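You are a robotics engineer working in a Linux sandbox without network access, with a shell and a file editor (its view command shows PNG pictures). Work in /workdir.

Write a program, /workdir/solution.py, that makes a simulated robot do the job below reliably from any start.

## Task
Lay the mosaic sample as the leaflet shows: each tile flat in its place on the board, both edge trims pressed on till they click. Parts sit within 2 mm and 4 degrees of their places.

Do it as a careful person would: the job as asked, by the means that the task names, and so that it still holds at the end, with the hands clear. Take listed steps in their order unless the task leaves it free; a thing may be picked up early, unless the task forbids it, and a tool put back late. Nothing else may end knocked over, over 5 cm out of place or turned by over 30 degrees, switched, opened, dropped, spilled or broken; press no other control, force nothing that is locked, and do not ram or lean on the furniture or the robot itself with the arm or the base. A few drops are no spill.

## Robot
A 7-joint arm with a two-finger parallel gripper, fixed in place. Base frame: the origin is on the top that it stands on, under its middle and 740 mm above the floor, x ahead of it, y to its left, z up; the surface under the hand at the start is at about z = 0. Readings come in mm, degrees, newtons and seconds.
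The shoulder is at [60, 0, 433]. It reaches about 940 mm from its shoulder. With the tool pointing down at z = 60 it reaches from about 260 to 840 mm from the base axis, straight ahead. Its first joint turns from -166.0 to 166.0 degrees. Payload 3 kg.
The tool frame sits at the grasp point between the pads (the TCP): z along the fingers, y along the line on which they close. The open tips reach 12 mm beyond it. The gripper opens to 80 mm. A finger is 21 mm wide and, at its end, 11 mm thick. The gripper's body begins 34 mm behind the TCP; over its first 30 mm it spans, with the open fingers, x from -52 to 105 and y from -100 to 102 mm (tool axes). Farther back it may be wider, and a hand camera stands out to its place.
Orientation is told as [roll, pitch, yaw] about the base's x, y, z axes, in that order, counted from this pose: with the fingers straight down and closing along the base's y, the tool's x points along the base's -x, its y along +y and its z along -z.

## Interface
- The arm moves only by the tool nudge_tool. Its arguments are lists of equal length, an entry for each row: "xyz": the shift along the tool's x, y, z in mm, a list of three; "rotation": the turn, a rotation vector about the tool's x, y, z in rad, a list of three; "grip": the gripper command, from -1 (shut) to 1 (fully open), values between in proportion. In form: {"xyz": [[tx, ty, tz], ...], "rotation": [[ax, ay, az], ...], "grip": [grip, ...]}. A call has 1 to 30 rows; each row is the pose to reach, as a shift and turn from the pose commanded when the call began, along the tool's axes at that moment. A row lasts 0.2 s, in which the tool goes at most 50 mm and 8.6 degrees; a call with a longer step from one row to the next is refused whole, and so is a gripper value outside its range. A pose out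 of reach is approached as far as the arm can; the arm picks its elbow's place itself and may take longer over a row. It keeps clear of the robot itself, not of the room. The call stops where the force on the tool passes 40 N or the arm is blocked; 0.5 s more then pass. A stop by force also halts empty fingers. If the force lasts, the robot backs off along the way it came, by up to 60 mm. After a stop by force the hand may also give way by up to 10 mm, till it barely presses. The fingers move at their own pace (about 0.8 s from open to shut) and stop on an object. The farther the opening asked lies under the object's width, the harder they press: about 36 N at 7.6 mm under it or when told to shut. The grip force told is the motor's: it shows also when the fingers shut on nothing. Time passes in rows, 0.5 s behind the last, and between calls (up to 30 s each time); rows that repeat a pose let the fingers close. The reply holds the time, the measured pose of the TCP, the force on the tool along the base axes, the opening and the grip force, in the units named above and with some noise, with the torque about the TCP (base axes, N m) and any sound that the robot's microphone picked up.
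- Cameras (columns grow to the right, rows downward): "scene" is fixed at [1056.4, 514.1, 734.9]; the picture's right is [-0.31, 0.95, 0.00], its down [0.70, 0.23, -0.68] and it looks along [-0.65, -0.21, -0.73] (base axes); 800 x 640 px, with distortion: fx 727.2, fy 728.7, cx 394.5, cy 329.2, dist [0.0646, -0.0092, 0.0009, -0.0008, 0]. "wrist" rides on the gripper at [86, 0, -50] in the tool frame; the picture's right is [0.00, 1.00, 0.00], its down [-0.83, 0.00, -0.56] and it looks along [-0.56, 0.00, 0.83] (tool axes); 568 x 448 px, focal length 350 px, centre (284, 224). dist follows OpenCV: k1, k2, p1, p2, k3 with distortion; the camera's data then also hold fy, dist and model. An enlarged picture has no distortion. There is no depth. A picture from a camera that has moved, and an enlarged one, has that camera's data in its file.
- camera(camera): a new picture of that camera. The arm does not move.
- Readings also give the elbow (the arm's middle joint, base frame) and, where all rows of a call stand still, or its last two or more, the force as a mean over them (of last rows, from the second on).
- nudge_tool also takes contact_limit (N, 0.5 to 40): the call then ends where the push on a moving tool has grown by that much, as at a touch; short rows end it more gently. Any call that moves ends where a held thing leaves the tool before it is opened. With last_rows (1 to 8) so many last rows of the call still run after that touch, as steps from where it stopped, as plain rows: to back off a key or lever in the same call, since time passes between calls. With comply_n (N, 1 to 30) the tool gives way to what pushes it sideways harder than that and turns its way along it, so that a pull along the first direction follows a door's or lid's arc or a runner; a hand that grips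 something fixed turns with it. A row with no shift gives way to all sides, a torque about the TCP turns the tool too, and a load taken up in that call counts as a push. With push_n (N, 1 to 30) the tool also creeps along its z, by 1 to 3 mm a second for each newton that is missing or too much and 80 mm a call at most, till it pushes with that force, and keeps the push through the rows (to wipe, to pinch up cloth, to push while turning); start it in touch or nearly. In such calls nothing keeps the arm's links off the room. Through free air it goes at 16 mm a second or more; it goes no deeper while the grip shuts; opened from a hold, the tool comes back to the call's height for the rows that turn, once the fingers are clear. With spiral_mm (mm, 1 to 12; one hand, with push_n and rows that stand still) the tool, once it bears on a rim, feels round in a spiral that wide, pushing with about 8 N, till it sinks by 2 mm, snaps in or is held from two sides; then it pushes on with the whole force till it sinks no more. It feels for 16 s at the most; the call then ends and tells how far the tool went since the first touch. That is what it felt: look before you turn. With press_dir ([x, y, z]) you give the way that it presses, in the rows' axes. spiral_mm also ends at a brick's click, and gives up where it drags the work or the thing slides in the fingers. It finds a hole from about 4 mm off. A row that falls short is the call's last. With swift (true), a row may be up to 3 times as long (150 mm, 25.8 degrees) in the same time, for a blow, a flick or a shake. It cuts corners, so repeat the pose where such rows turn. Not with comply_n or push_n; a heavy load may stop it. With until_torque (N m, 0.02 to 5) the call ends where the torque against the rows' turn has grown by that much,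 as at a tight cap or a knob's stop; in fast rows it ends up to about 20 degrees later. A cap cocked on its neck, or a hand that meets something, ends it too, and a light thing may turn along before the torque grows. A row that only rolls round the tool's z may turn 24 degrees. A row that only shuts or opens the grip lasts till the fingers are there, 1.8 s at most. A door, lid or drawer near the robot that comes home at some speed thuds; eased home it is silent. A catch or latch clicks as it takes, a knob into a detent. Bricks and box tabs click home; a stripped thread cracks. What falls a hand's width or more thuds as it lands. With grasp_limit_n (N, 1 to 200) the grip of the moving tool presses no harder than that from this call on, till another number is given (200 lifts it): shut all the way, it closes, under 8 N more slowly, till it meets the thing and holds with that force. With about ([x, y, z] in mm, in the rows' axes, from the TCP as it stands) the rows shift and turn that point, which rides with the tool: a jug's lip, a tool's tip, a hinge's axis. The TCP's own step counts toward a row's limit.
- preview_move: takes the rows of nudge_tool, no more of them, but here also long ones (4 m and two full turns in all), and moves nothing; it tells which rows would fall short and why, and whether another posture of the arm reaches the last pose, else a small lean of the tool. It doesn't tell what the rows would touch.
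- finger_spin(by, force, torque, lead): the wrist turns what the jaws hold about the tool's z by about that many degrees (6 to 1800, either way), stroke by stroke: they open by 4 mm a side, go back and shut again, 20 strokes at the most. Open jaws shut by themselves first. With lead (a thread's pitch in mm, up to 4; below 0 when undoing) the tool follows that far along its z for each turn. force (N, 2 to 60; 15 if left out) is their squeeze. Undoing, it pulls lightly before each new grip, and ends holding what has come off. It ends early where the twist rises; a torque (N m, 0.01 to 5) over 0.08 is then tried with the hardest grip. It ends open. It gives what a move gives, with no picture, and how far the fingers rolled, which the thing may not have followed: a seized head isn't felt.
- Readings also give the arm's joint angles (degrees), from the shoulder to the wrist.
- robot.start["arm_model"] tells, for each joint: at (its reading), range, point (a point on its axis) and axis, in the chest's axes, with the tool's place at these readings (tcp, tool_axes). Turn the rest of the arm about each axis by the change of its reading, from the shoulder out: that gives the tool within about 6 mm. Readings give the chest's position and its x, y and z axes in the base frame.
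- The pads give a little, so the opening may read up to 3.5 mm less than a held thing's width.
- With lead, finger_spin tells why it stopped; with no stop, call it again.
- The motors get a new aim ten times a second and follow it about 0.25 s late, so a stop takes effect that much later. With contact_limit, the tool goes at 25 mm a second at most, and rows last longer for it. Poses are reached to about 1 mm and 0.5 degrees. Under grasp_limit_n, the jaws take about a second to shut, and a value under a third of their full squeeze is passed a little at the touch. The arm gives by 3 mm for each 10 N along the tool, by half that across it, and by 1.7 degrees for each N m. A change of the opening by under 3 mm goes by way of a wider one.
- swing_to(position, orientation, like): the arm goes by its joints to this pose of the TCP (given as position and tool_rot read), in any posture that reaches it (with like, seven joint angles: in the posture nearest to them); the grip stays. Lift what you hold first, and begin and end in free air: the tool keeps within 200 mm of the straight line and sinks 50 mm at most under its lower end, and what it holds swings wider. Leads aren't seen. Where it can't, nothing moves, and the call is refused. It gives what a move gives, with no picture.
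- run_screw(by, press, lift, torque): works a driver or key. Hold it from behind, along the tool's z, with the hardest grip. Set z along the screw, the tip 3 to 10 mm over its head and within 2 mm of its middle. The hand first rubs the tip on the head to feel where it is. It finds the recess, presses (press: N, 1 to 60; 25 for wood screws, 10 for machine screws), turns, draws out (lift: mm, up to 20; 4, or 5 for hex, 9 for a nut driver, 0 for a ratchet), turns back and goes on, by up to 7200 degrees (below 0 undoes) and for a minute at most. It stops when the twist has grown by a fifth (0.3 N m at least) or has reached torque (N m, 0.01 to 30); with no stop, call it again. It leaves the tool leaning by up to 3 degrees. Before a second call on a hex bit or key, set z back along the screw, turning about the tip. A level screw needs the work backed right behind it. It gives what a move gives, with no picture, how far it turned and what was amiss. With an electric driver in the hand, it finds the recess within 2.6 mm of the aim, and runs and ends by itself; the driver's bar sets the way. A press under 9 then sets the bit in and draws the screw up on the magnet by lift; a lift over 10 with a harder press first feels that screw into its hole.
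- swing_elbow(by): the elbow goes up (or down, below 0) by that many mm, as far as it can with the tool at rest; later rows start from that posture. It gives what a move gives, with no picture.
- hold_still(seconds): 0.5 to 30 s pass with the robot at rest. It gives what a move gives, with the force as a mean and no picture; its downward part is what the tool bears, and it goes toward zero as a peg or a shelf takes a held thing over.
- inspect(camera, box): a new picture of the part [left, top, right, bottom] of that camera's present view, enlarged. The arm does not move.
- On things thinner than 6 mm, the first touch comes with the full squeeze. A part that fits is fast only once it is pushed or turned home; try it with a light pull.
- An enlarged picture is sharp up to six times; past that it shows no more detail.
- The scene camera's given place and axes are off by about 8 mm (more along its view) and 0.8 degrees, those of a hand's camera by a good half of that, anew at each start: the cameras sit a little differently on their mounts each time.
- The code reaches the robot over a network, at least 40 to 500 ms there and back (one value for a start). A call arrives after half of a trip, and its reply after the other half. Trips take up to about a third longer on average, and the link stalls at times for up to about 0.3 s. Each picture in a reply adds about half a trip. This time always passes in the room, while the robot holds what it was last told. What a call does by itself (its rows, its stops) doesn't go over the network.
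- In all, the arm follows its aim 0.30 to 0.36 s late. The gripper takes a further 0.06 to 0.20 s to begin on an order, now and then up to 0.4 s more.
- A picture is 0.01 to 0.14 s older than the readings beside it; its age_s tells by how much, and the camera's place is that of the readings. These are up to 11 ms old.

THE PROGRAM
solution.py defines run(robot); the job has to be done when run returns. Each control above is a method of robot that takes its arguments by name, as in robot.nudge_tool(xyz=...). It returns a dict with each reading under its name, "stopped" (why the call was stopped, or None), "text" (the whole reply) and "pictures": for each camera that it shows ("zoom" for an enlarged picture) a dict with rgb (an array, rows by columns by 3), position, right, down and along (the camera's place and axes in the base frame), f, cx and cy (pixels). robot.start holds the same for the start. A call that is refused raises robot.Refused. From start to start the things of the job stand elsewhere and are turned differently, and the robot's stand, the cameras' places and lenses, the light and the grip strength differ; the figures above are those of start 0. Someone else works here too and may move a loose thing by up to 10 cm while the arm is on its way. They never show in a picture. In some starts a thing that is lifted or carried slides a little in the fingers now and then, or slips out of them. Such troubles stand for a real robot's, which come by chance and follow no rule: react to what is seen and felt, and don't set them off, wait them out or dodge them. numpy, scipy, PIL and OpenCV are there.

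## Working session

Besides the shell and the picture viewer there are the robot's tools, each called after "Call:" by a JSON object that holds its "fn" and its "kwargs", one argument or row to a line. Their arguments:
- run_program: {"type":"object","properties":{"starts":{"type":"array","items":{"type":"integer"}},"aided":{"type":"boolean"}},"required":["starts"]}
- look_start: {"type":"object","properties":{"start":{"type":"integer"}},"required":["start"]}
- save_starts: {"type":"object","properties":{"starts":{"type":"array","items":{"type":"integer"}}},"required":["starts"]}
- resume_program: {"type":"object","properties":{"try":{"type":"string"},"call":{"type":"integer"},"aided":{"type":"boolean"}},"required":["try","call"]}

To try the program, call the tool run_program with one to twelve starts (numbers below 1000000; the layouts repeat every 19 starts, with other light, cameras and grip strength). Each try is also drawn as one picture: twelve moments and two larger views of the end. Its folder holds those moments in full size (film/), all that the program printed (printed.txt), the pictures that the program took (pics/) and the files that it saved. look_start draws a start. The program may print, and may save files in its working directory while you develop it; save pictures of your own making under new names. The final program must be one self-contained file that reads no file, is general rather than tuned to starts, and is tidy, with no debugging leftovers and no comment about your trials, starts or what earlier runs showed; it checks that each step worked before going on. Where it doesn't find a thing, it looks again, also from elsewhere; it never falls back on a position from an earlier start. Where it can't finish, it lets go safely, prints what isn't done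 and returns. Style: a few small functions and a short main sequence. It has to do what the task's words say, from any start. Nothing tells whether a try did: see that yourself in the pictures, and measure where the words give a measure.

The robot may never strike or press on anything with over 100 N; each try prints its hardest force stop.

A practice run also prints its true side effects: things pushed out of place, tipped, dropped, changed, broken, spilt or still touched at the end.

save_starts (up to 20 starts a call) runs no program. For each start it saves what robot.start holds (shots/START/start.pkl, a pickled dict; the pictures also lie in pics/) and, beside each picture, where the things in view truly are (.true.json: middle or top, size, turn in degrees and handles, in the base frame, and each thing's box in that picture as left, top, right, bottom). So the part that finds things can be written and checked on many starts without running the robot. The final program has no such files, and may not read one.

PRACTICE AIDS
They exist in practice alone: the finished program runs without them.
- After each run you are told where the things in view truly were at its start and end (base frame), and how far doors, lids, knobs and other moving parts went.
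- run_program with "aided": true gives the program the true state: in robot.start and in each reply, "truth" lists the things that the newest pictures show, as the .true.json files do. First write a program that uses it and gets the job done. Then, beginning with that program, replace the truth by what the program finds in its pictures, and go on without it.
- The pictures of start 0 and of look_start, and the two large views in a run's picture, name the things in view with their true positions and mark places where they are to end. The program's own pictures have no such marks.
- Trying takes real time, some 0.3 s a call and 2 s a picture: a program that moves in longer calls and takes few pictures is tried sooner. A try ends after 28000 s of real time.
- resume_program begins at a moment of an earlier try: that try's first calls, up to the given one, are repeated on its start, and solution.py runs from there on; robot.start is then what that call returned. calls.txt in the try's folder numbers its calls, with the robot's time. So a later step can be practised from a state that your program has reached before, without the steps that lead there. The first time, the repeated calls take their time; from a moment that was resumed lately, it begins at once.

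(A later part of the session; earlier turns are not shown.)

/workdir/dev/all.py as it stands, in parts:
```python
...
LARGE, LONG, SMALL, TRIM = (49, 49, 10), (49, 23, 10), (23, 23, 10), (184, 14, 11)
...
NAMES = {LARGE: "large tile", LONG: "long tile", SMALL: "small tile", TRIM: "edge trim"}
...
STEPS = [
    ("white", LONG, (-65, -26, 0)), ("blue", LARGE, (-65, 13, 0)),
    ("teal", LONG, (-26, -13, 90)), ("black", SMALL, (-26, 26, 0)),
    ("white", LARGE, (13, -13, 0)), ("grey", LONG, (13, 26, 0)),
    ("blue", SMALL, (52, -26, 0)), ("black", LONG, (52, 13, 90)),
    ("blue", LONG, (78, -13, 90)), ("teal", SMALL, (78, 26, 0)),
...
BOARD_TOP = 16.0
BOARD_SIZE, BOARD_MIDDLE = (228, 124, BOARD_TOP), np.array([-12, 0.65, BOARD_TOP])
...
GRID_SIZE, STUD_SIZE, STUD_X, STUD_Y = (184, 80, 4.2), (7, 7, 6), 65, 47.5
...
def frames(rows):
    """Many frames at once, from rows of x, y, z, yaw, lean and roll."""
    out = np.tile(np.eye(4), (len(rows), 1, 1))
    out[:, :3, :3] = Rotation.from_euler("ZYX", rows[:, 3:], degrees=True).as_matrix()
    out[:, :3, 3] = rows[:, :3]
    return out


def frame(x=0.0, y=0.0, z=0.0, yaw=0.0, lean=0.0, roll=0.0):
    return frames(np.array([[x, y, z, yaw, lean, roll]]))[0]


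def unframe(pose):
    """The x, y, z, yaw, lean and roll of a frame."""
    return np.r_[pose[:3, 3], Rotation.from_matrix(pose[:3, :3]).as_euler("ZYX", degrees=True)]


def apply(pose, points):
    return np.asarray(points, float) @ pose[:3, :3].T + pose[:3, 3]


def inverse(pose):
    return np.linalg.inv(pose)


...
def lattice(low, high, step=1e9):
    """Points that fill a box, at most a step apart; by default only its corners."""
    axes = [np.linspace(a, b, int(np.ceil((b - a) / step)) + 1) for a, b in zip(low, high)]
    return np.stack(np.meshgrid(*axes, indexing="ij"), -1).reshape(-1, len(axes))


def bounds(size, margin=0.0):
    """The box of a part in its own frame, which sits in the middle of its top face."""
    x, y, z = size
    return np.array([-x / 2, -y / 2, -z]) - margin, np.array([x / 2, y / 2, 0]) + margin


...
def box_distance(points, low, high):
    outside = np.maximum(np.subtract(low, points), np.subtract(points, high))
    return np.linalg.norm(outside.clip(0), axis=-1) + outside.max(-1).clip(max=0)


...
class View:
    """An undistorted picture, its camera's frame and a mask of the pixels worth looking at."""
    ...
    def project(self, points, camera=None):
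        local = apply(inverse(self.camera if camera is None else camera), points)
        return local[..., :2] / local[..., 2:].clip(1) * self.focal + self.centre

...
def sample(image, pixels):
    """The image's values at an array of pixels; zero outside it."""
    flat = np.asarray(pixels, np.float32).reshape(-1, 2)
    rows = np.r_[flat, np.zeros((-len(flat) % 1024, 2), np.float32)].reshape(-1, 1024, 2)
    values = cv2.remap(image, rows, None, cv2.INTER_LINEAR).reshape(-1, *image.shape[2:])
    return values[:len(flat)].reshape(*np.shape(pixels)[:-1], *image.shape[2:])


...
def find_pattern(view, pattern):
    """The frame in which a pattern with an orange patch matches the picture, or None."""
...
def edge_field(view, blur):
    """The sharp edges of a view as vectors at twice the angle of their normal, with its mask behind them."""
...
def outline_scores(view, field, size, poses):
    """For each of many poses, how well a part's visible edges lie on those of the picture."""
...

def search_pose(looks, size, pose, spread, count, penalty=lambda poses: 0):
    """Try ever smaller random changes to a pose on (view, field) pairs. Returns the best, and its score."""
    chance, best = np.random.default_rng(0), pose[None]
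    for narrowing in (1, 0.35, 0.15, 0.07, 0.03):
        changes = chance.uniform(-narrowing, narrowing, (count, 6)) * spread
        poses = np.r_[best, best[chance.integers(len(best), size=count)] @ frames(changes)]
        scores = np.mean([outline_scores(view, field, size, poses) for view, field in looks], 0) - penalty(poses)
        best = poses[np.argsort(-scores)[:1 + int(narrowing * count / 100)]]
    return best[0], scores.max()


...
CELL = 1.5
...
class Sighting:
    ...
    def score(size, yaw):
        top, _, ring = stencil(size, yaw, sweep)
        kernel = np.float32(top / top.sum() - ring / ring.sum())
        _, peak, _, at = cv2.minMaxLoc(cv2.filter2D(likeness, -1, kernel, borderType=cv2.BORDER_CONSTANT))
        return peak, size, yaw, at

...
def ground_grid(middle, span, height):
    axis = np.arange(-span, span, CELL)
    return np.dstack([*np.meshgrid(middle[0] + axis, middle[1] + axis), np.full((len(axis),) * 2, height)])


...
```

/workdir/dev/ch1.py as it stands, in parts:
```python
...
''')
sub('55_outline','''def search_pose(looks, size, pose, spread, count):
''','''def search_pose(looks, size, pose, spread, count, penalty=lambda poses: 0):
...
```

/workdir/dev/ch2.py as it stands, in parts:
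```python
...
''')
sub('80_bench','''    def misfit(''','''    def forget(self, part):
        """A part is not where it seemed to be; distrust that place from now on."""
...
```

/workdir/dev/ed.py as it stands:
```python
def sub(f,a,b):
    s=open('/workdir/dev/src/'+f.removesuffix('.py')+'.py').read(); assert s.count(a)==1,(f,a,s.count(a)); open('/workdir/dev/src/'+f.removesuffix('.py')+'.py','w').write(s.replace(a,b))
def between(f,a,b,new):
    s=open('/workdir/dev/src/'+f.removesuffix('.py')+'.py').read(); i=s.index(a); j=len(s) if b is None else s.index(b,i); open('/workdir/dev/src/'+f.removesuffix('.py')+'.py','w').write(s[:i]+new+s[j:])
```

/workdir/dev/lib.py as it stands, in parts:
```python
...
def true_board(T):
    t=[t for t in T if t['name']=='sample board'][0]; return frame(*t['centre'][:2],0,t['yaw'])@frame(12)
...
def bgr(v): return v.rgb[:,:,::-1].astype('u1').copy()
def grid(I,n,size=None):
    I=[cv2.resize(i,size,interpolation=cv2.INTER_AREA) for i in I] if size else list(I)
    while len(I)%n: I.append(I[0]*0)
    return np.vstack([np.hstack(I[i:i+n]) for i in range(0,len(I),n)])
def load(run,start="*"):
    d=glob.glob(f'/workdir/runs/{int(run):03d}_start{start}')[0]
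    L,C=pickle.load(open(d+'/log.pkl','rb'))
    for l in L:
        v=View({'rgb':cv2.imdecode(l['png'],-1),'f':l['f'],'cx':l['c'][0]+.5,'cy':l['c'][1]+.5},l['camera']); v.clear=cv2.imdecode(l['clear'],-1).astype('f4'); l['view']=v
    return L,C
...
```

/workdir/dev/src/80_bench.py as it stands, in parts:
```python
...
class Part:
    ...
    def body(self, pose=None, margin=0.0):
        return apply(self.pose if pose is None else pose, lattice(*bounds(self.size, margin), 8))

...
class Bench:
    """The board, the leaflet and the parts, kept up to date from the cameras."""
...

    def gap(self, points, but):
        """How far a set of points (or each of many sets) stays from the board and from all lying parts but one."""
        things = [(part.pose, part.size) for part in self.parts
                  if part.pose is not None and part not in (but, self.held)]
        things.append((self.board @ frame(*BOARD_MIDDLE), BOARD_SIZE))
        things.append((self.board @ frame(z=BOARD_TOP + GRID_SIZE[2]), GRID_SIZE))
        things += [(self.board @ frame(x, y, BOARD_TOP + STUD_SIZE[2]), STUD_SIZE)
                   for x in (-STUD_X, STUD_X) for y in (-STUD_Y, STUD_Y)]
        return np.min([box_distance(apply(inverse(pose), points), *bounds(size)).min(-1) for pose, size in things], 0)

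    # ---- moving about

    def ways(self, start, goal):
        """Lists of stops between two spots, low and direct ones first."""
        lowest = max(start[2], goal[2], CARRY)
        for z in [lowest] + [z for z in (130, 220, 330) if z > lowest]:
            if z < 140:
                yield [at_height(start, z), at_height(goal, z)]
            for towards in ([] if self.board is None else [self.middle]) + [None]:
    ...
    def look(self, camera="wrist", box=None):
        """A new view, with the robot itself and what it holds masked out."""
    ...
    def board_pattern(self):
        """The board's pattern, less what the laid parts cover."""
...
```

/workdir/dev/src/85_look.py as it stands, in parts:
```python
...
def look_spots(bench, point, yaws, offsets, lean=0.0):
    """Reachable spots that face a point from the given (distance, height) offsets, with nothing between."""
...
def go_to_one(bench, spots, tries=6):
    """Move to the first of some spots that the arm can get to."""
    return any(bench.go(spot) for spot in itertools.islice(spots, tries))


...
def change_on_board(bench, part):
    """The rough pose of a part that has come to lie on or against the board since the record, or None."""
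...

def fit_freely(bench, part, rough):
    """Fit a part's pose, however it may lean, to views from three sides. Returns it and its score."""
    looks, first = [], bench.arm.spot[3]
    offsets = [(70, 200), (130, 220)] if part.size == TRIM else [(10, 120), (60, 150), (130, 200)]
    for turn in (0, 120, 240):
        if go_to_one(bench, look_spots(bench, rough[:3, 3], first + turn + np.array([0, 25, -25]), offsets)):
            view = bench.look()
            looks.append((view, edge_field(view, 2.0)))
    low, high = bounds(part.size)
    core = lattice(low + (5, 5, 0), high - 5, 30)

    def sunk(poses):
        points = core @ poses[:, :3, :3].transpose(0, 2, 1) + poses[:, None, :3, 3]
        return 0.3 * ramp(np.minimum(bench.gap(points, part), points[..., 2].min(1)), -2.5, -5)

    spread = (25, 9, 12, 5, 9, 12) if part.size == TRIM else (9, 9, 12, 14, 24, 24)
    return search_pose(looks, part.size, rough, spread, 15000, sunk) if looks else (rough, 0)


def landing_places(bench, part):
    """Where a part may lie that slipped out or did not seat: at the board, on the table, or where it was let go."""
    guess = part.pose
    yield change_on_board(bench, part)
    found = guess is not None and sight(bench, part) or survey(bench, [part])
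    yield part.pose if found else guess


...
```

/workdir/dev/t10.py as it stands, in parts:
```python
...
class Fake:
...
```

```bash
cd /workdir/dev; cat lib.py | head -30; cat show.py | head -30; cat > dd.py <<'E'
# dataset of drops: record view, change view, three fit views, truth
from lib import *
import sys
out=[]
for d in sorted(glob.glob('/workdir/runs/%03d_start*/log.pkl'%int(sys.argv[1]))):
    L,C=pickle.load(open(d,'rb')); rec=None; last=None
    for i,l in enumerate(L):
        if l['tag'].endswith('keep_record'): rec=l
        if l['tag'].endswith('change_on_board'):
            fits=list(itertools.takewhile(lambda m:m['tag'].endswith('fit_freely'),L[i+1:]))
            k=l['part']; size=STEPS[k][1]
            T=[t for t in l['truth'] if t['name'].split()[0]==NAMES[size].split()[0]]
            known=[apply(p,(0,0,-5)) for j,(p,laid) in enumerate(l['parts']) if p is not None and j!=k]
            T=[t for t in T if all(np.linalg.norm(t['centre']-c)>6 for c in known)]
            T=[t for t in T if box_distance(apply(inverse(l['board']),t['centre'])-BOARD_MIDDLE,*bounds(BOARD_SIZE))<25]
            if len(T)==1 and len(fits)==3:
                key=(k,tuple(T[0]['centre']))
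                if key!=last: out.append(dict(run=d.split('/')[-2],k=k,rec=rec,now=l,fits=fits,t=T[0])); last=key
print(len(out)); pickle.dump(out,open('/tmp/drops%s.pkl'%sys.argv[1],'wb'))
E
python3 dd.py 42
```

```text
import glob,pickle,json,os
_src=''.join(open(f).read() for f in sorted(glob.glob('/workdir/dev/src/*.py')))
exec(compile(_src,'/workdir/dev/all.py','exec')); open('/workdir/dev/all.py','w').write(_src)
np.set_printoptions(precision=2,suppress=True,linewidth=170)
def start_view(s,cam):
    p=dict(pickle.load(open(f'/workdir/shots/{s}/start.pkl','rb'))['pictures'][cam])
    if 'dist' in p:
        K=np.array([[p['f'],0,p['cx']],[0,p['fy'],p['cy']],[0,0,1]]); K2=K.copy(); K2[1,1]=p['f']
        p['rgb']=cv2.undistort(p['rgb'],K,np.array(p['dist']),None,K2)
    return View(p,camera_frame(p))
def truth(s):
    T=json.load(open(f'/workdir/shots/{s}/pics/000_scene.true.json'))['things']
    return T+[t for t in json.load(open(f'/workdir/shots/{s}/pics/000_wrist.true.json'))['things'] if t['name']=='leaflet' and not any(q['name']=='leaflet' for q in T)]
def true_board(T):
    t=[t for t in T if t['name']=='sample board'][0]; return frame(*t['centre'][:2],0,t['yaw'])@frame(12)
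def true_leaflet(T):
    t=[t for t in T if t['name']=='leaflet']
    return frame(*t[0]['centre'][:2],0,t[0]['yaw'])@frame(0,-96) if t else None
def bgr(v): return v.rgb[:,:,::-1].astype('u1').copy()
def grid(I,n,size=None):
    I=[cv2.resize(i,size,interpolation=cv2.INTER_AREA) for i in I] if size else list(I)
    while len(I)%n: I.append(I[0]*0)
    return np.vstack([np.hstack(I[i:i+n]) for i in range(0,len(I),n)])
def load(run,start="*"):
    d=glob.glob(f'/workdir/runs/{int(run):03d}_start{start}')[0]
    L,C=pickle.load(open(d+'/log.pkl','rb'))
    for l in L:
        v=View({'rgb':cv2.imdecode(l['png'],-1),'f':l['f'],'cx':l['c'][0]+.5,'cy':l['c'][1]+.5},l['camera']); v.clear=cv2.imdecode(l['clear'],-1).astype('f4'); l['view']=v
    return L,C
def wire(im,v,pose,size,col,camera=None):
from lib import *
import sys
L,C=load(sys.argv[1],sys.argv[2]); sel=[int(a) for a in sys.argv[3:] if a.isdigit()]
if not sel: print([(l['n'],l['tag'].split('/')[-1][:9]) for l in L]); sys.exit()
I=[draw(l,'raw' not in sys.argv) for l in L if l['n'] in sel]
cv2.imwrite('../v/a.png',grid(I,3 if len(I)>4 else min(len(I),2),(568,448) if len(I)>1 else None))
47
```

```bash
cd /workdir/dev; cat > dl.py <<'E'
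from t10 import *
D=[c for f in sorted(glob.glob('/tmp/drops*.pkl')) for c in pickle.load(open(f,'rb'))]
def mkview(l):
    v=View({'rgb':cv2.imdecode(l['png'],-1),'f':l['f'],'cx':l['c'][0]+.5,'cy':l['c'][1]+.5},l['camera']); v.clear=cv2.imdecode(l['clear'],-1).astype('f4'); return v
def setup(c):
    b=Bench(Fake(3)); l=c['now']; b.board,b.leaflet=l['board'],l['leaflet']
    for p,(pose,laid) in zip(b.parts,l['parts']): p.pose,p.laid=pose,laid
    return b,b.parts[c['k']]
def true_pose(c,looks):
    size=STEPS[c['k']][1]; t=c['t']; best=[]
    for d in range(0,360,10) if t['tilt'] else [0]:
        R=np.eye(4); R[:3,:3]=Rotation.from_rotvec(np.radians(t['tilt'])*frame(yaw=d)[:3,0]).as_matrix()
        best.append(frame(*t['centre'])@R@frame(yaw=t['yaw'])@frame(z=size[2]/2))
    P=np.array(best); s=np.mean([outline_scores(v,f,size,P) for v,f in looks],0)
    return search_pose(looks,size,P[s.argmax()],(1.5,1.5,1.5,3,2,2),300)
E
cat > d1.py <<'E'
from dl import *
I=[]
for i,c in enumerate(D):
    b,p=setup(c); looks=[(v,edge_field(v,2.0)) for v in map(mkview,c['fits'])]
    pose,s=true_pose(c,looks); c['pose']=pose
    q=apply(inverse(b.board),c['t']['centre'])
    if q[2]>7: print(i,str(p)[:11],q.round(),'t',c['t']['tilt'],'%.2f'%s,end=' | ')
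    if q[2]>7 and len(I)<40:
        v=looks[0][0]; u=v.project(apply(pose,(0,0,-5))).round().astype(int); im=cv2.getRectSubPix(bgr(v),(200,200),tuple(map(float,u))); cv2.putText(im,str(i),(3,18),0,.6,(255,255,0),2); I.append(im)
cv2.imwrite('../v/a.png',grid(I,8,(150,150)))
pickle.dump(D,open('/tmp/drops42.pkl','wb'))
E
python3 d1.py
```

```text
1 white large [-125.   34.   21.] t 6 0.62 | 2 grey long t [50. 19. 25.] t 0 0.50 | 3 blue long t [36. 16. 31.] t 0 0.57 | 5 gold edge t [ 11. -59.  22.] t 0 0.50 | 6 gold edge t [-0. 48. 22.] t 0 0.52 | 8 white long  [-151.  -18.   12.] t 90 0.39 | 9 blue large  [-57.  13.  23.] t 5 0.48 | 11 white large [-102.  -13.   28.] t 16 0.54 | 13 gold edge t [-21. -21.  32.] t 0 0.51 | 15 white long  [-65. -25.  21.] t 0 0.58 | 16 blue large  [76. 23. 25.] t 0 0.57 | 17 teal long t [-26. -12.  21.] t 0 0.54 | 18 grey long t [13. 27. 21.] t 0 0.55 | 19 blue small  [ 52. -26.  21.] t 0 0.48 | 20 gold edge t [-27.  23.  32.] t 0 0.46 | 21 gold edge t [-1. 46. 24.] t 26 0.55 | 22 gold edge t [-0. 48. 22.] t 0 0.51 | 23 white long  [-108.   39.   21.] t 0 0.58 | 24 black small [-26.  26.  21.] t 0 0.36 | 25 white large [ 13. -13.  21.] t 0 0.57 | 26 grey long t [-10.  25.  31.] t 0 0.50 | 28 black small [-26.  26.  21.] t 0 0.20 | 29 grey long t [-2. 15. 31.] t 0 0.47 | 30 white large [-34. -73.  16.] t 28 0.63 | 31 blue long t [88. -7. 25.] t 0 0.55 | 32 blue long t [ 88. -11.  25.] t 0 0.57 | 33 teal long t [-60. -19.  31.] t 0 0.53 | 34 white large [-115.   37.   24.] t 15 0.61 | 35 grey long t [-60. -19.  31.] t 0 0.34 | 36 black long  [-60. -19.  31.] t 0 0.50 | 38 blue large  [-65.  12.  21.] t 0 0.44 | 40 blue large  [-65.  13.  21.] t 0 0.52 | 41 teal long t [-58. -23.  31.] t 0 0.49 | 42 white large [-62.  10.  31.] t 0 0.57 | 43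 grey long t [36. 42. 24.] t 13 0.52 | 44 black long  [53. 12. 23.] t 5 0.37 | 45 gold edge t [-19.  31.  32.] t 0 0.49 | 46 gold edge t [-0. 47. 25.] t 2 0.48 | 
```

View /workdir/v/a.png

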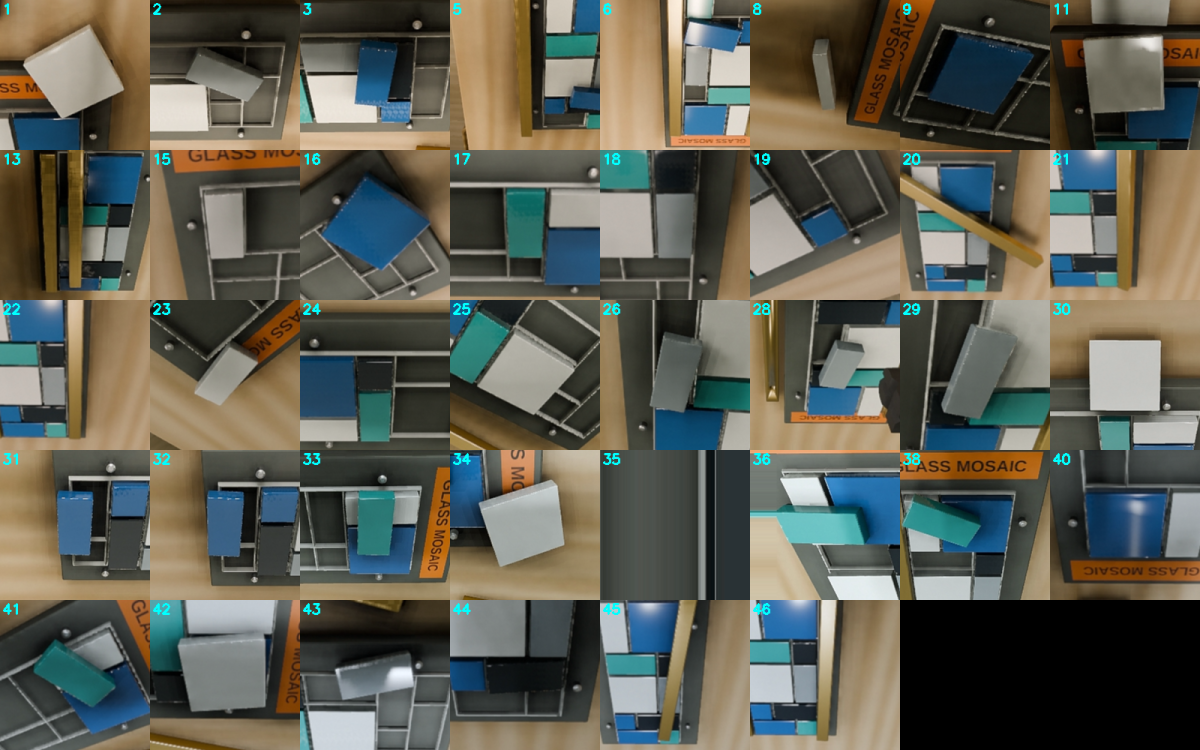

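```bash
cd /workdir/dev; cat > ch3.py <<'E'
from ed import *
between('80_bench','    def gap(','    # ---- moving','''    def things(self, but):
        """The frames and sizes of the board and of all parts that lie about, but one."""
        things = [(part.pose, part.size) for part in self.parts
                  if part.pose is not None and part not in (but, self.held)]
        things.append((self.board @ frame(*BOARD_MIDDLE), BOARD_SIZE))
        things.append((self.board @ frame(z=BOARD_TOP + GRID_SIZE[2]), GRID_SIZE))
        return things + [(self.board @ frame(x, y, BOARD_TOP + STUD_SIZE[2]), STUD_SIZE)
                         for x in (-STUD_X, STUD_X) for y in (-STUD_Y, STUD_Y)]

    def gap(self, points, but):
        """How far some points stay from those things."""
        return min(box_distance(apply(inverse(pose), points), *bounds(size)).min() for pose, size in self.things(but))

''')
between('55_outline','def search_pose',None,'''def rank_poses(looks, size, poses):
    """Many poses and their scores on (view, field) pairs, the best first."""
    scores = np.concatenate([np.mean([outline_scores(view, field, size, batch) for view, field in looks], 0)
                             for batch in np.array_split(poses, len(poses) // 5000 + 1)])
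    return poses[np.argsort(-scores)], np.sort(scores)[::-1]


def search_pose(looks, size, seeds, spread, count):
    """Try ever smaller random changes to one or more poses. Returns the best, and its score."""
    chance, best = np.random.default_rng(0), np.reshape(seeds, (-1, 4, 4))
    for narrowing in (1, 0.35, 0.15, 0.07, 0.03):
        changes = chance.uniform(-narrowing, narrowing, (count, 6)) * spread
        tried = best[chance.integers(len(best), size=count)] @ frames(changes)
        poses, scores = rank_poses(looks, size, np.r_[best, tried])
        best = poses[:1 + int(narrowing * count / 100)]
    return best[0], scores[0]
''')
between('85_look','def fit_freely','def landing_places','''def resting_poses(bench, part, size, rough, count):
    """Random ways for a box to lie round a rough pose, level or tilted as what is under it lets it sink."""
    ground = ground_grid(rough[:2, 3], 180, 0)
    relief = np.max([pose[2, 3] * (abs(apply(inverse(pose), ground)[..., :2]) < np.divide(box[:2], 2)).all(-1)
                     for pose, box in bench.things(part)], 0)
    spread = (40, 20, 0, 8, 0, 0) if part.size == TRIM else (28, 28, 0, 90, 0, 0)
    poses = frame(*rough[:2, 3], 0, unframe(rough)[3]) @ frames(np.random.uniform(-1, 1, (count, 6)) * spread)
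    foot = lattice(*(corner[:2] for corner in bounds(size, -1.5)), 7)
    cells = (foot @ poses[:, :2, :2].transpose(0, 2, 1) + poses[:, None, :2, 3] - ground[0, 0, :2]) / CELL
    under, tilts = sample(np.float32(relief), cells), lattice((-30, -30), (30, 30), 5)
    lifts = np.array([(under + np.float32(foot @ np.tan(np.radians((lean, -roll))))).max(1) for lean, roll in tilts])
    lifts += np.linalg.norm(tilts, axis=1)[:, None] / 100
    return poses @ frames(np.c_[np.zeros((count, 2)), lifts.min(0), np.zeros(count), tilts[lifts.argmin(0)]]) @ frame(z=size[2])


def fit_fallen(bench, part, rough, views):
    """The pose of a part, however it may lean or stand on edge, and how well that fits some views."""
    blurred, sharp = ([(view, edge_field(view, blur)) for view in views] for blur in (4.0, 2.0))
    length, width, height = part.size
    seeds = resting_poses(bench, part, part.size, rough, 40000)
    if part.size != TRIM:
        on_edge = resting_poses(bench, part, (length, height, width), rough, 20000)
        seeds = np.r_[seeds, on_edge @ frame(0, -height / 2, -width / 2, 0, 0, 90)]
    seeds = rank_poses(blurred, part.size, seeds)[0][:100]
    spread = (5, 2.5, 4, 1, 2, 12) if part.size == TRIM else (2.5, 2.5, 4.5, 4, 9, 9)
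    return search_pose(sharp, part.size, seeds, spread, 15000)


def fit_freely(bench, part, rough):
    """Look at a fallen part from three sides; returns its pose and the score of that."""
    views, first = [], bench.arm.spot[3]
    offsets = [(70, 200), (130, 220)] if part.size == TRIM else [(10, 120), (60, 150), (130, 200)]
    for turn in (0, 120, 240):
        if go_to_one(bench, look_spots(bench, rough[:3, 3], first + turn + np.array([0, 25, -25]), offsets)):
            views.append(bench.look())
    return fit_fallen(bench, part, rough, views) if views else (rough, 0)


''')
E
python3 ch3.py; cat > d2.py <<'E'
from dl import *
import sys
SKIP={28,35,36,38}
bad=0;n=0;t0=time.time();sc=[]
for i,c in enumerate(D):
    if i in SKIP or sys.argv[1:] and str(i) not in sys.argv[1:]: continue
    b,p=setup(c); rec=mkview(c['rec']); now=mkview(c['now'])
    b.record=(None,rec); b.go=lambda s:True; b.look=lambda:now
    rough=change_on_board(b,p)
    if rough is None: print(i,'no change',change_on_board.dbg); continue
    pose,s=fit_fallen(b,p,rough,[mkview(l) for l in c['fits']])
    A,B=p.body(pose),p.body(c['pose']); e=np.linalg.norm(A[:,None]-B[None],axis=2).min(1).max(); n+=1
    if e>3 or s<0.42: print(i,p,'rough off',apply(inverse(c['pose']),rough[:3,3])[:2].round(),'err %.1f score %.2f'%(e,s),'tilt',c['t']['tilt'],'z',c['t']['centre'][2]); bad+=e>3
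    else: sc.append(e)
print(n,'bad',bad,'median err %.1f'%np.median(sc),'%.1fs each'%((time.time()-t0)/n))
E
timeout 560 python3 d2.py
```

```text
8 white long tile rough off [15. 16.] err 3.4 score 0.38 tilt 90 z 12.0
9 blue large tile rough off [83. 18.] err 75.1 score 0.30 tilt 5 z 23.0
10 teal long tile rough off [-56. -69.] err 107.3 score 0.47 tilt 0 z 5.0
12 black long tile rough off [ -12. -195.] err 221.8 score 0.43 tilt 0 z 5.0
14 white long tile rough off [  33. -106.] err 151.0 score 0.36 tilt 0 z 5.0
24 black small tile rough off [ 2. -1.] err 0.9 score 0.37 tilt 0 z 21.0
27 gold edge trim rough off [-14. -11.] err 9.6 score 0.42 tilt 180 z 6.0
29 grey long tile rough off [-57.  41.] err 56.8 score 0.34 tilt 0 z 31.0
37 gold edge trim rough off [-13. -10.] err 7.8 score 0.43 tilt 180 z 6.0
39 gold edge trim rough off [  28. -111.] err 138.2 score 0.31 tilt 180 z 6.0
44 black long tile rough off [ 1. -1.] err 35.3 score 0.43 tilt 5 z 23.0
43 bad 10 median err 0.2 4.5s each
```

```bash
cd /workdir/dev; cat > d3.py <<'E'
from dl import *
o=[]
for i,c in enumerate(D):
    b,p=setup(c); rec=mkview(c['rec']); now=mkview(c['now'])
    b.record=(None,rec); b.go=lambda s:True; b.look=lambda:now
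    r=change_on_board(b,p)
    if r is not None and c['t']['centre'][2]>7:
        e=apply(inverse(c['pose']),r[:3,3])[:2]; o.append('%d%s:%.0f,%.0f(%.2f)'%(i,'T' if p.size==TRIM else '',*e,change_on_board.dbg))
print(' '.join(o))
E
python3 d3.py; t(){ awk -v a=$2 -v b=$3 '$1>=a && $1<=b' ../runs/042_start$1/trace.txt | grep -v -E "heard|feel_h" | sed -E 's/ +/ /g; s/gold edge //; s/the force on the tool//' | cut -c1-${4:-135}; }; t 110 380 730 | grep -v preview | awk 'NR<=9' ; t 110 2085 2149 | tail -7; python3 - <<'E'
import pickle,numpy as np
L,C=pickle.load(open('/workdir/runs/042_start115/log.pkl','rb'))
for c in C[-5:]: print(c[0],c[1][-25:],np.round(c[2]['position']),c[2]['tool_rot'],np.round(c[2]['joint angles']))
E
t 115 1565 1583 170| grep -v noted | tail -4
```

```text
1:5,-5(0.75) 2:-8,6(0.55) 3:10,-3(0.62) 5T:-2,0(0.51) 6T:1,1(0.54) 8:15,16(0.65) 9:83,18(0.68) 11:-4,-1(0.57) 13T:0,14(0.34) 15:0,-1(0.86) 16:2,-2(0.65) 17:-1,-1(0.68) 18:1,2(0.88) 19:-2,-1(0.95) 20T:13,-10(0.51) 21T:-1,-1(0.54) 22T:-2,2(0.58) 23:16,2(0.79) 24:2,-1(0.64) 25:-1,1(0.79) 26:-16,-13(0.58) 28:-36,109(0.69) 29:-57,41(0.78) 30:4,-2(0.53) 31:17,-4(0.59) 32:11,-8(0.60) 33:-13,-6(0.58) 34:4,-0(0.68) 35:-55,-131(0.78) 36:107,-5(0.73) 38:22,9(0.37) 40:0,-0(0.58) 41:-8,0(0.65) 42:-4,6(0.67) 43:0,-0(0.73) 44:1,-1(0.87) 45T:9,-3(0.38) 46T:1,1(0.59)
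 381 607 STOP set_down  changed by as much (337.80 400.00 17.00) (0.50 0.80 0.10) 13.70
 384 616 set_down -> None 
 391 627 sight black small tile -> True (0.93 True [-1.3 -0.45 -0.17] [187.1 45.3 10. 12.6 0. 0. ]) 
 391 627 shove black small tile -> False 
 398 642 sight trim -> True (0.91 True None [455.9 51. 11. -4.4 0. 0. ]) 
 401 646 sight trim -> True (0.99 True None [262.5 402.4 11. -2.3 0. 0. ]) 
 407 657 pick trim G[337.5 399.3 15.5 177.7 0. ] o28 -> False 
 407 657 take_rake black small tile -> True 
 407 657 rake black small tile -> None 
2085 3357 shove black small tile -> False 
2085 3357 take_rake black small tile -> False 
2085 3357 free_up black small tile -> None 
2085 3357 TROUBLE the black small tile could not be laid
2116 3399 measure_board 0.10 -> False 
2118 3404 find_fixtures -> None 
2146 3438 measure_board 0.10 -> False 
1573 find_dropped/sight/go [ 411. -144.  170.] [-0.2, -0.3, -69.7] [  1.   9. -20. 159.  12.  13.  39.]
1575 SWING [ 411. -144.  170.] [0.0, 0.1, -69.6] [ -8.   9. -12. 159.   9.  13.  41.]
1578 find_dropped/survey/go [ 224. -290.  300.] [-0.2, -0.1, 45.0] [-17. -36. -50. 164. -38.  47. -78.]
1579 find_dropped/survey/go [ -26. -348.  300.] [-0.1, 0.0, 44.9] [ -36.  -56.  -73.  157.  -60.   65. -106.]
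1581 SWING [  17. -258.  334.] [23.6, -6.5, 61.3] [ -43.  -46.  -45.  162.  -42.   84. -119.]
1576 2816 sight trim -> False 
```

```bash
cd /workdir/dev; grep -h board_in_place ../runs/042_start110/trace.txt | tail -2 | cut -c1-140; cat > d4.py <<'E'
from dl import *
import sys
L,C=pickle.load(open('/workdir/runs/042_start110/log.pkl','rb'))
I=[]
for l in L:
    if l['n']>2084 and (l['camera'][2,3]>200):
        b=Bench(Fake(3)); b.board=true_board(l['truth']); 
        for p,(pose,laid) in zip(b.parts,l['parts']): p.pose,p.laid=pose,laid
        v=mkview(l); r=find_pattern(v,b.board_pattern()); print(l['n'],l['tag'][-14:],l['cam'],'%.2f'%(v.dbg or 9),None if r is None else unframe(inverse(b.board)@r)[[0,1,3]].round(1),end='; '); I.append(bgr(v))
cv2.imwrite('../v/a.png',grid(I[:4],4,(400,315)))
E
python3 d4.py; python3 - <<'E'
import re,glob,numpy as np
for d in sorted(glob.glob('/workdir/runs/0[34]*/trace.txt')):
    l=[x for x in open(d) if 'board_in_place' in x]
    if l and 'False' in l[-1]: print(d.split('/')[-2],l[-1][:100].strip())
E
```

```text
1869  3029   board_in_place  -> True ([0.19 0.07 0.04] [0.09 0.07 0.11] 0.98) 
1892  3060  board_in_place  -> True ([0.07 0.25 0.03] [0.04 0.04 0.03] 0.88) 
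2093 /measure_board wrist 0.41 None; 2099 /measure_board wrist 0.49 None; 2110 /measure_board wrist 0.43 None; 2113 /measure_board wrist 0.37 None; 2118 /find_fixtures scene 0.19 [ 2.4  3.  -0.1]; 2121 /measure_board wrist 0.36 None; 2130 /measure_board wrist 0.41 None; 2135 /measure_board wrist 0.50 None; 2146 /measure_board wrist 0.40 None; 035_start80 1250  1972  board_in_place  -> False ([0. 0. 0.] [4. 4. 4.] 0.00)
```

View /workdir/v/a.png

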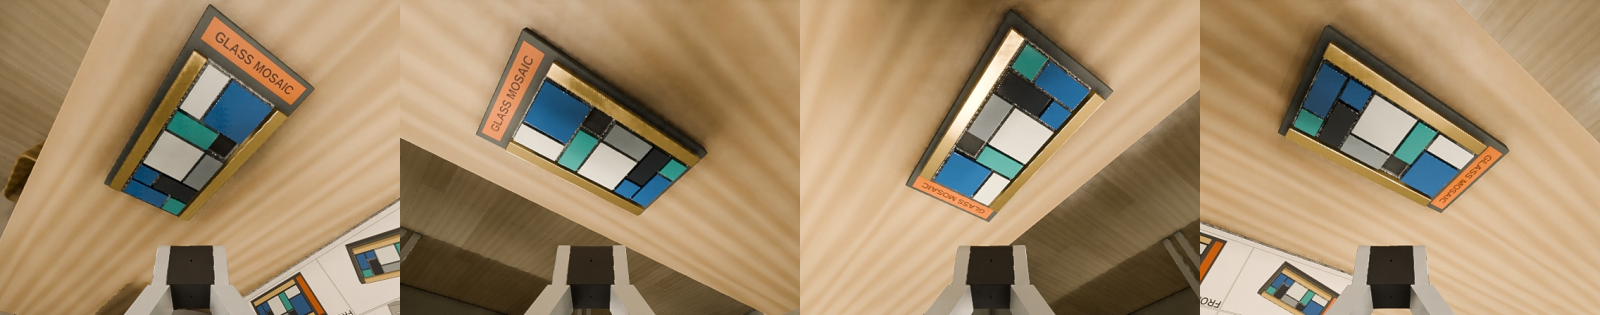

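```bash
cd /workdir/dev; ls; wc -l src/*.py; ls ../runs | tail -20; ls /tmp/drops42.pkl
```

```text
all.py
an.sh
build.py
ch1.py
ch2.py
ch3.py
cl.py
col.py
d1.py
d2.py
d3.py
d4.py
dd.py
dl.py
dr.py
ds.py
ds2.py
e1.py
e2.py
e3.py
e4.py
e5.py
e6.py
e7.py
e8.py
ed.py
elb.py
ev.pkl
ev.py
ev2.py
exp1.py
g4.py
g5.py
g6.py
geo.py
geo2.py
geo3.py
k2.py
kin.py
lay.py
lib.py
lib0.py
lint.py
mv.py
overlay.py
p1.py
p2.py
p3.py
p4.py
p5.py
pics.py
show.py
src
src_v2
src_v3
src_v4
src_v5
src_v6
t1.py
t10.py
t11.py
t12.py
t13.py
t14.py
t15.py
t16.py
t2.py
t3.py
t4.py
t5.py
t6.py
t7.py
t8.py
t9.py
tidy1.py
tr.sh
trace.lst
x3.npy
x3b.npy
x_drop.py
x_off.py
x_only.py
x_thr.py
   45 src/10_kit.py
   64 src/20_geo.py
   50 src/30_view.py
   60 src/40_pattern.py
  106 src/50_edges.py
   48 src/55_outline.py
  140 src/60_parts.py
  177 src/70_arm.py
  257 src/80_bench.py
  261 src/85_look.py
  475 src/90_job.py
 1683 total
038_start102
038_start103
038_start104
038_start105
038_start106
038_start107
038_start108
038_start109
039_start106
039_start108
039_start109
040_start106
041_start106
042_start110
042_start111
042_start112
042_start114
042_start115
042_start116
042_start117
/tmp/drops42.pkl
```

```bash
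cd /workdir/dev; cat src/10_kit.py src/20_geo.py src/30_view.py src/40_pattern.py
```

```text
"""Lay the mosaic sample: ten tiles into their pockets, then both edge trims onto their studs.

Lengths are in mm and angles in degrees. A frame is a 4 x 4 matrix. The hand's frame sits at the
grasp point with z up, y along the closing line and x pointing away from the hand camera.
"""
import copy
import itertools
from dataclasses import dataclass

import cv2
import numpy as np
from scipy.ndimage import gaussian_filter1d
from scipy.optimize import least_squares, linear_sum_assignment, minimize
from scipy.spatial.transform import Rotation

# ---------------------------------------------------------------- the kit

LARGE, LONG, SMALL, TRIM = (49, 49, 10), (49, 23, 10), (23, 23, 10), (184, 14, 11)
TILES = [LARGE, LONG, SMALL]
NAMES = {LARGE: "large tile", LONG: "long tile", SMALL: "small tile", TRIM: "edge trim"}

# The leaflet's steps in their order: colour, size and (x, y, yaw) from the middle of the grid.
STEPS = [
    ("white", LONG, (-65, -26, 0)), ("blue", LARGE, (-65, 13, 0)),
    ("teal", LONG, (-26, -13, 90)), ("black", SMALL, (-26, 26, 0)),
    ("white", LARGE, (13, -13, 0)), ("grey", LONG, (13, 26, 0)),
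    ("blue", SMALL, (52, -26, 0)), ("black", LONG, (52, 13, 90)),
    ("blue", LONG, (78, -13, 90)), ("teal", SMALL, (78, 26, 0)),
    ("gold", TRIM, (0, -47.5, 0)), ("gold", TRIM, (0, 47.5, 0)),
]

# How the tiles look against the wood of the table, in the terms of colour_of().
COLOURS = {"blue": (-0.22, -0.58, 0.35), "teal": (0.04, -0.79, 0.03), "white": (0.75, -0.37, -1.08),
           "grey": (0.07, -0.43, -0.85), "black": (-1.3, -0.47, -0.73)}

BOARD_TOP = 16.0
BOARD_SIZE, BOARD_MIDDLE = (228, 124, BOARD_TOP), np.array([-12, 0.65, BOARD_TOP])
LABEL = ((-121, -54), (-101, 54))
RIBS = [((-91, -39), (91, -39)), ((-91, 39), (91, 39)), ((-91, -13), (-39, -13)),
        ((-39, 13), (39, 13)), ((39, -13), (65, -13)), ((65, 13), (91, 13))]
RIBS += [((x, -39), (x, 39)) for x in (-91, -39, -13, 39, 65, 91)]
GRID_SIZE, STUD_SIZE, STUD_X, STUD_Y = (184, 80, 4.2), (7, 7, 6), 65, 47.5

# The leaflet's frame sits in the middle of its lower edge, with y pointing behind it.
SHEET_WIDTH, SHEET_LENGTH, SHEET_LEAN, LEAFLET_DEPTH = 420, 297, 28, 193


# ---------------------------------------------------------------- geometry

def frames(rows):
    """Many frames at once, from rows of x, y, z, yaw, lean and roll."""
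    out = np.tile(np.eye(4), (len(rows), 1, 1))
    out[:, :3, :3] = Rotation.from_euler("ZYX", rows[:, 3:], degrees=True).as_matrix()
    out[:, :3, 3] = rows[:, :3]
    return out


def frame(x=0.0, y=0.0, z=0.0, yaw=0.0, lean=0.0, roll=0.0):
    return frames(np.array([[x, y, z, yaw, lean, roll]]))[0]


def unframe(pose):
    """The x, y, z, yaw, lean and roll of a frame."""
    return np.r_[pose[:3, 3], Rotation.from_matrix(pose[:3, :3]).as_euler("ZYX", degrees=True)]


def apply(pose, points):
    return np.asarray(points, float) @ pose[:3, :3].T + pose[:3, 3]


def inverse(pose):
    return np.linalg.inv(pose)


def wrap(angle, period=360):
    return (angle + period / 2) % period - period / 2


def lattice(low, high, step=1e9):
    """Points that fill a box, at most a step apart; by default only its corners."""
    axes = [np.linspace(a, b, int(np.ceil((b - a) / step)) + 1) for a, b in zip(low, high)]
    return np.stack(np.meshgrid(*axes, indexing="ij"), -1).reshape(-1, len(axes))


def bounds(size, margin=0.0):
    """The box of a part in its own frame, which sits in the middle of its top face."""
    x, y, z = size
    return np.array([-x / 2, -y / 2, -z]) - margin, np.array([x / 2, y / 2, 0]) + margin


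def symmetry(size):
    """The least turn after which a part looks the same."""
    return 90 if size[0] == size[1] else 180


def box_distance(points, low, high):
    outside = np.maximum(np.subtract(low, points), np.subtract(points, high))
    return np.linalg.norm(outside.clip(0), axis=-1) + outside.max(-1).clip(max=0)


def on_sheet(points):
    """Points given along and up the leaflet's face, in the leaflet's frame."""
    along, up = np.asarray(points, float).T
    lean = np.radians(SHEET_LEAN)
    return np.c_[along, up * np.sin(lean), 2 + up * np.cos(lean)]


def ramp(value, zero, one):
    return np.clip((value - zero) / (one - zero), 0, 1)


# ---------------------------------------------------------------- pictures

def camera_frame(picture):
    out = np.eye(4)
    axes = np.array([picture["right"], picture["down"], picture["along"]], float).T
    out[:3, :3] = Rotation.from_matrix(axes).as_matrix()
    out[:3, 3] = picture["position"]
    return out


class View:
    """An undistorted picture, its camera's frame and a mask of the pixels worth looking at."""

    def __init__(self, picture, camera):
        self.rgb = np.ascontiguousarray(picture["rgb"], np.float32)
        self.focal, self.centre = picture["f"], np.array([picture["cx"], picture["cy"]]) - 0.5
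        self.camera = camera
        self.clear = np.zeros(self.rgb.shape[:2], np.float32)
        self.clear[3:-3, 3:-3] = 1

    def project(self, points, camera=None):
        local = apply(inverse(self.camera if camera is None else camera), points)
        return local[..., :2] / local[..., 2:].clip(1) * self.focal + self.centre

    def point_at(self, pixel, height):
        ray = self.camera[:3, :3] @ np.r_[(pixel - self.centre) / self.focal, 1]
        return self.camera[:3, 3] + ray * (height - self.camera[2, 3]) / min(ray[2], -1e-3)

    def hide(self, points, mask=None):
        """Strike the outline of a convex body from the mask."""
        points = points[apply(inverse(self.camera), points)[:, 2] > 8]
        if len(points) > 2:
            outline = cv2.convexHull(self.project(points).round().astype(np.int32))
            cv2.fillConvexPoly(self.clear if mask is None else mask, outline, 0)


def sample(image, pixels):
    """The image's values at an array of pixels; zero outside it."""
    flat = np.asarray(pixels, np.float32).reshape(-1, 2)
    rows = np.r_[flat, np.zeros((-len(flat) % 1024, 2), np.float32)].reshape(-1, 1024, 2)
    values = cv2.remap(image, rows, None, cv2.INTER_LINEAR).reshape(-1, *image.shape[2:])
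    return values[:len(flat)].reshape(*np.shape(pixels)[:-1], *image.shape[2:])


def tints(rgb):
    """Log brightness, and how much redder and bluer than green the pixels are."""
    red, green, blue = np.moveaxis(np.log(rgb + 8), -1, 0)
    return np.stack([green, red - green, blue - green], -1)


# ---------------------------------------------------------------- finding the board and the leaflet

WOOD, PAPER, DARK = (0, 0.14, -0.28), (0.3, 0, -0.03), (-0.55, -0.03, -0.1)
ORANGE, BLUE = (-0.2, 0.5, -0.75), (-0.45, -0.55, 0.35)


def make_pattern(patches, anchors, step, place=np.array):
    """Points with the tints expected there, and the middles of the orange patches among them."""
    groups = [(place(lattice(low, high, step)), tint) for low, high, tint in patches]
    return (np.concatenate([points for points, _ in groups]),
            np.concatenate([[tint] * len(points) for points, tint in groups]), place(anchors))


BOARD_PATTERN = make_pattern(
    [((-118, -50, 16), (-104, 50, 16), ORANGE), ((-96, -58, 16), (98, -45, 16), DARK),
     ((-96, 45, 16), (98, 58, 16), DARK), ((97, -40, 16), (97, 40, 16), DARK),
     ((-96, -40, 16), (-96, 40, 16), DARK), ((-143, -60, 6), (-143, 60, 6), WOOD),
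     ((119, -60, 6), (119, 60, 6), WOOD), ((-120, -79, 6), (100, -79, 6), WOOD),
     ((-120, 79, 6), (100, 79, 6), WOOD)], [(-111, 0, 16)], 8)

LEAFLET_PATTERN = make_pattern(
    [((44, 18), (50, 74), ORANGE), ((62, 45), (81, 64), BLUE), ((146, 29), (152, 48), BLUE),
     ((-154, 55), (-150, 72), ORANGE), ((-135, 63), (-119, 72), BLUE), ((132, 50), (136, 66), DARK),
     ((-170, 213), (-130, 227), DARK), ((120, 110), (200, 170), PAPER), ((-25, 10), (30, 75), PAPER),
     ((174, 10), (202, 85), PAPER), ((-202, 10), (-176, 85), PAPER), ((-200, 4), (200, 4), PAPER),
     ((-200, -14), (200, -14), WOOD)], [(47, 46), (-152, 64)], 10, on_sheet)


def find_pattern(view, pattern):
    """The frame in which a pattern with an orange patch matches the picture, or None."""
    points, expected, anchors = pattern
    tint = tints(cv2.GaussianBlur(view.rgb, (0, 0), 1.2))

    def mismatch(spot):
        pixels = view.project(apply(frame(spot[0], spot[1], 0, spot[2]), points))
        seen = sample(view.clear, pixels) > 0.99
        if seen.mean() < 0.6:
            return 1.0
        found, wanted = sample(tint, pixels[seen]), expected[seen]
        found, wanted = found - found.mean(0), wanted - wanted.mean(0)
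        return 1 - (found * wanted).sum() / (np.linalg.norm(found) * np.linalg.norm(wanted) + 1e-6)

    redness = (tint[..., 1] - np.percentile(tint[..., 1], 75) - 0.12).clip(0) * view.clear
    _, blobs, _, middles = cv2.connectedComponentsWithStats(
        cv2.dilate((redness > 0).astype(np.uint8), np.ones((5, 5), np.uint8)))
    spots = []
    for blob in 1 + np.argsort(-np.bincount(blobs.ravel(), redness.ravel() ** 2)[1:])[:8]:
        for anchor, yaw in itertools.product(anchors, range(0, 360, 4)):
            origin = view.point_at(middles[blob], anchor[2]) - apply(frame(yaw=yaw), anchor)
            spots.append((origin[0], origin[1], yaw))
    fits = [minimize(mismatch, spot, method="Nelder-Mead",
                     options={"initial_simplex": spot + np.eye(4, 3) * (8, 8, 3), "xatol": 0.3})
            for spot in sorted(spots, key=mismatch)[:4]]
    best = min(fits, key=lambda fit: fit.fun, default=None)
    view.dbg = None if best is None else best.fun
    if best is None or best.fun > 0.3:
        return None
    return frame(best.x[0], best.x[1], 0, best.x[2])
```

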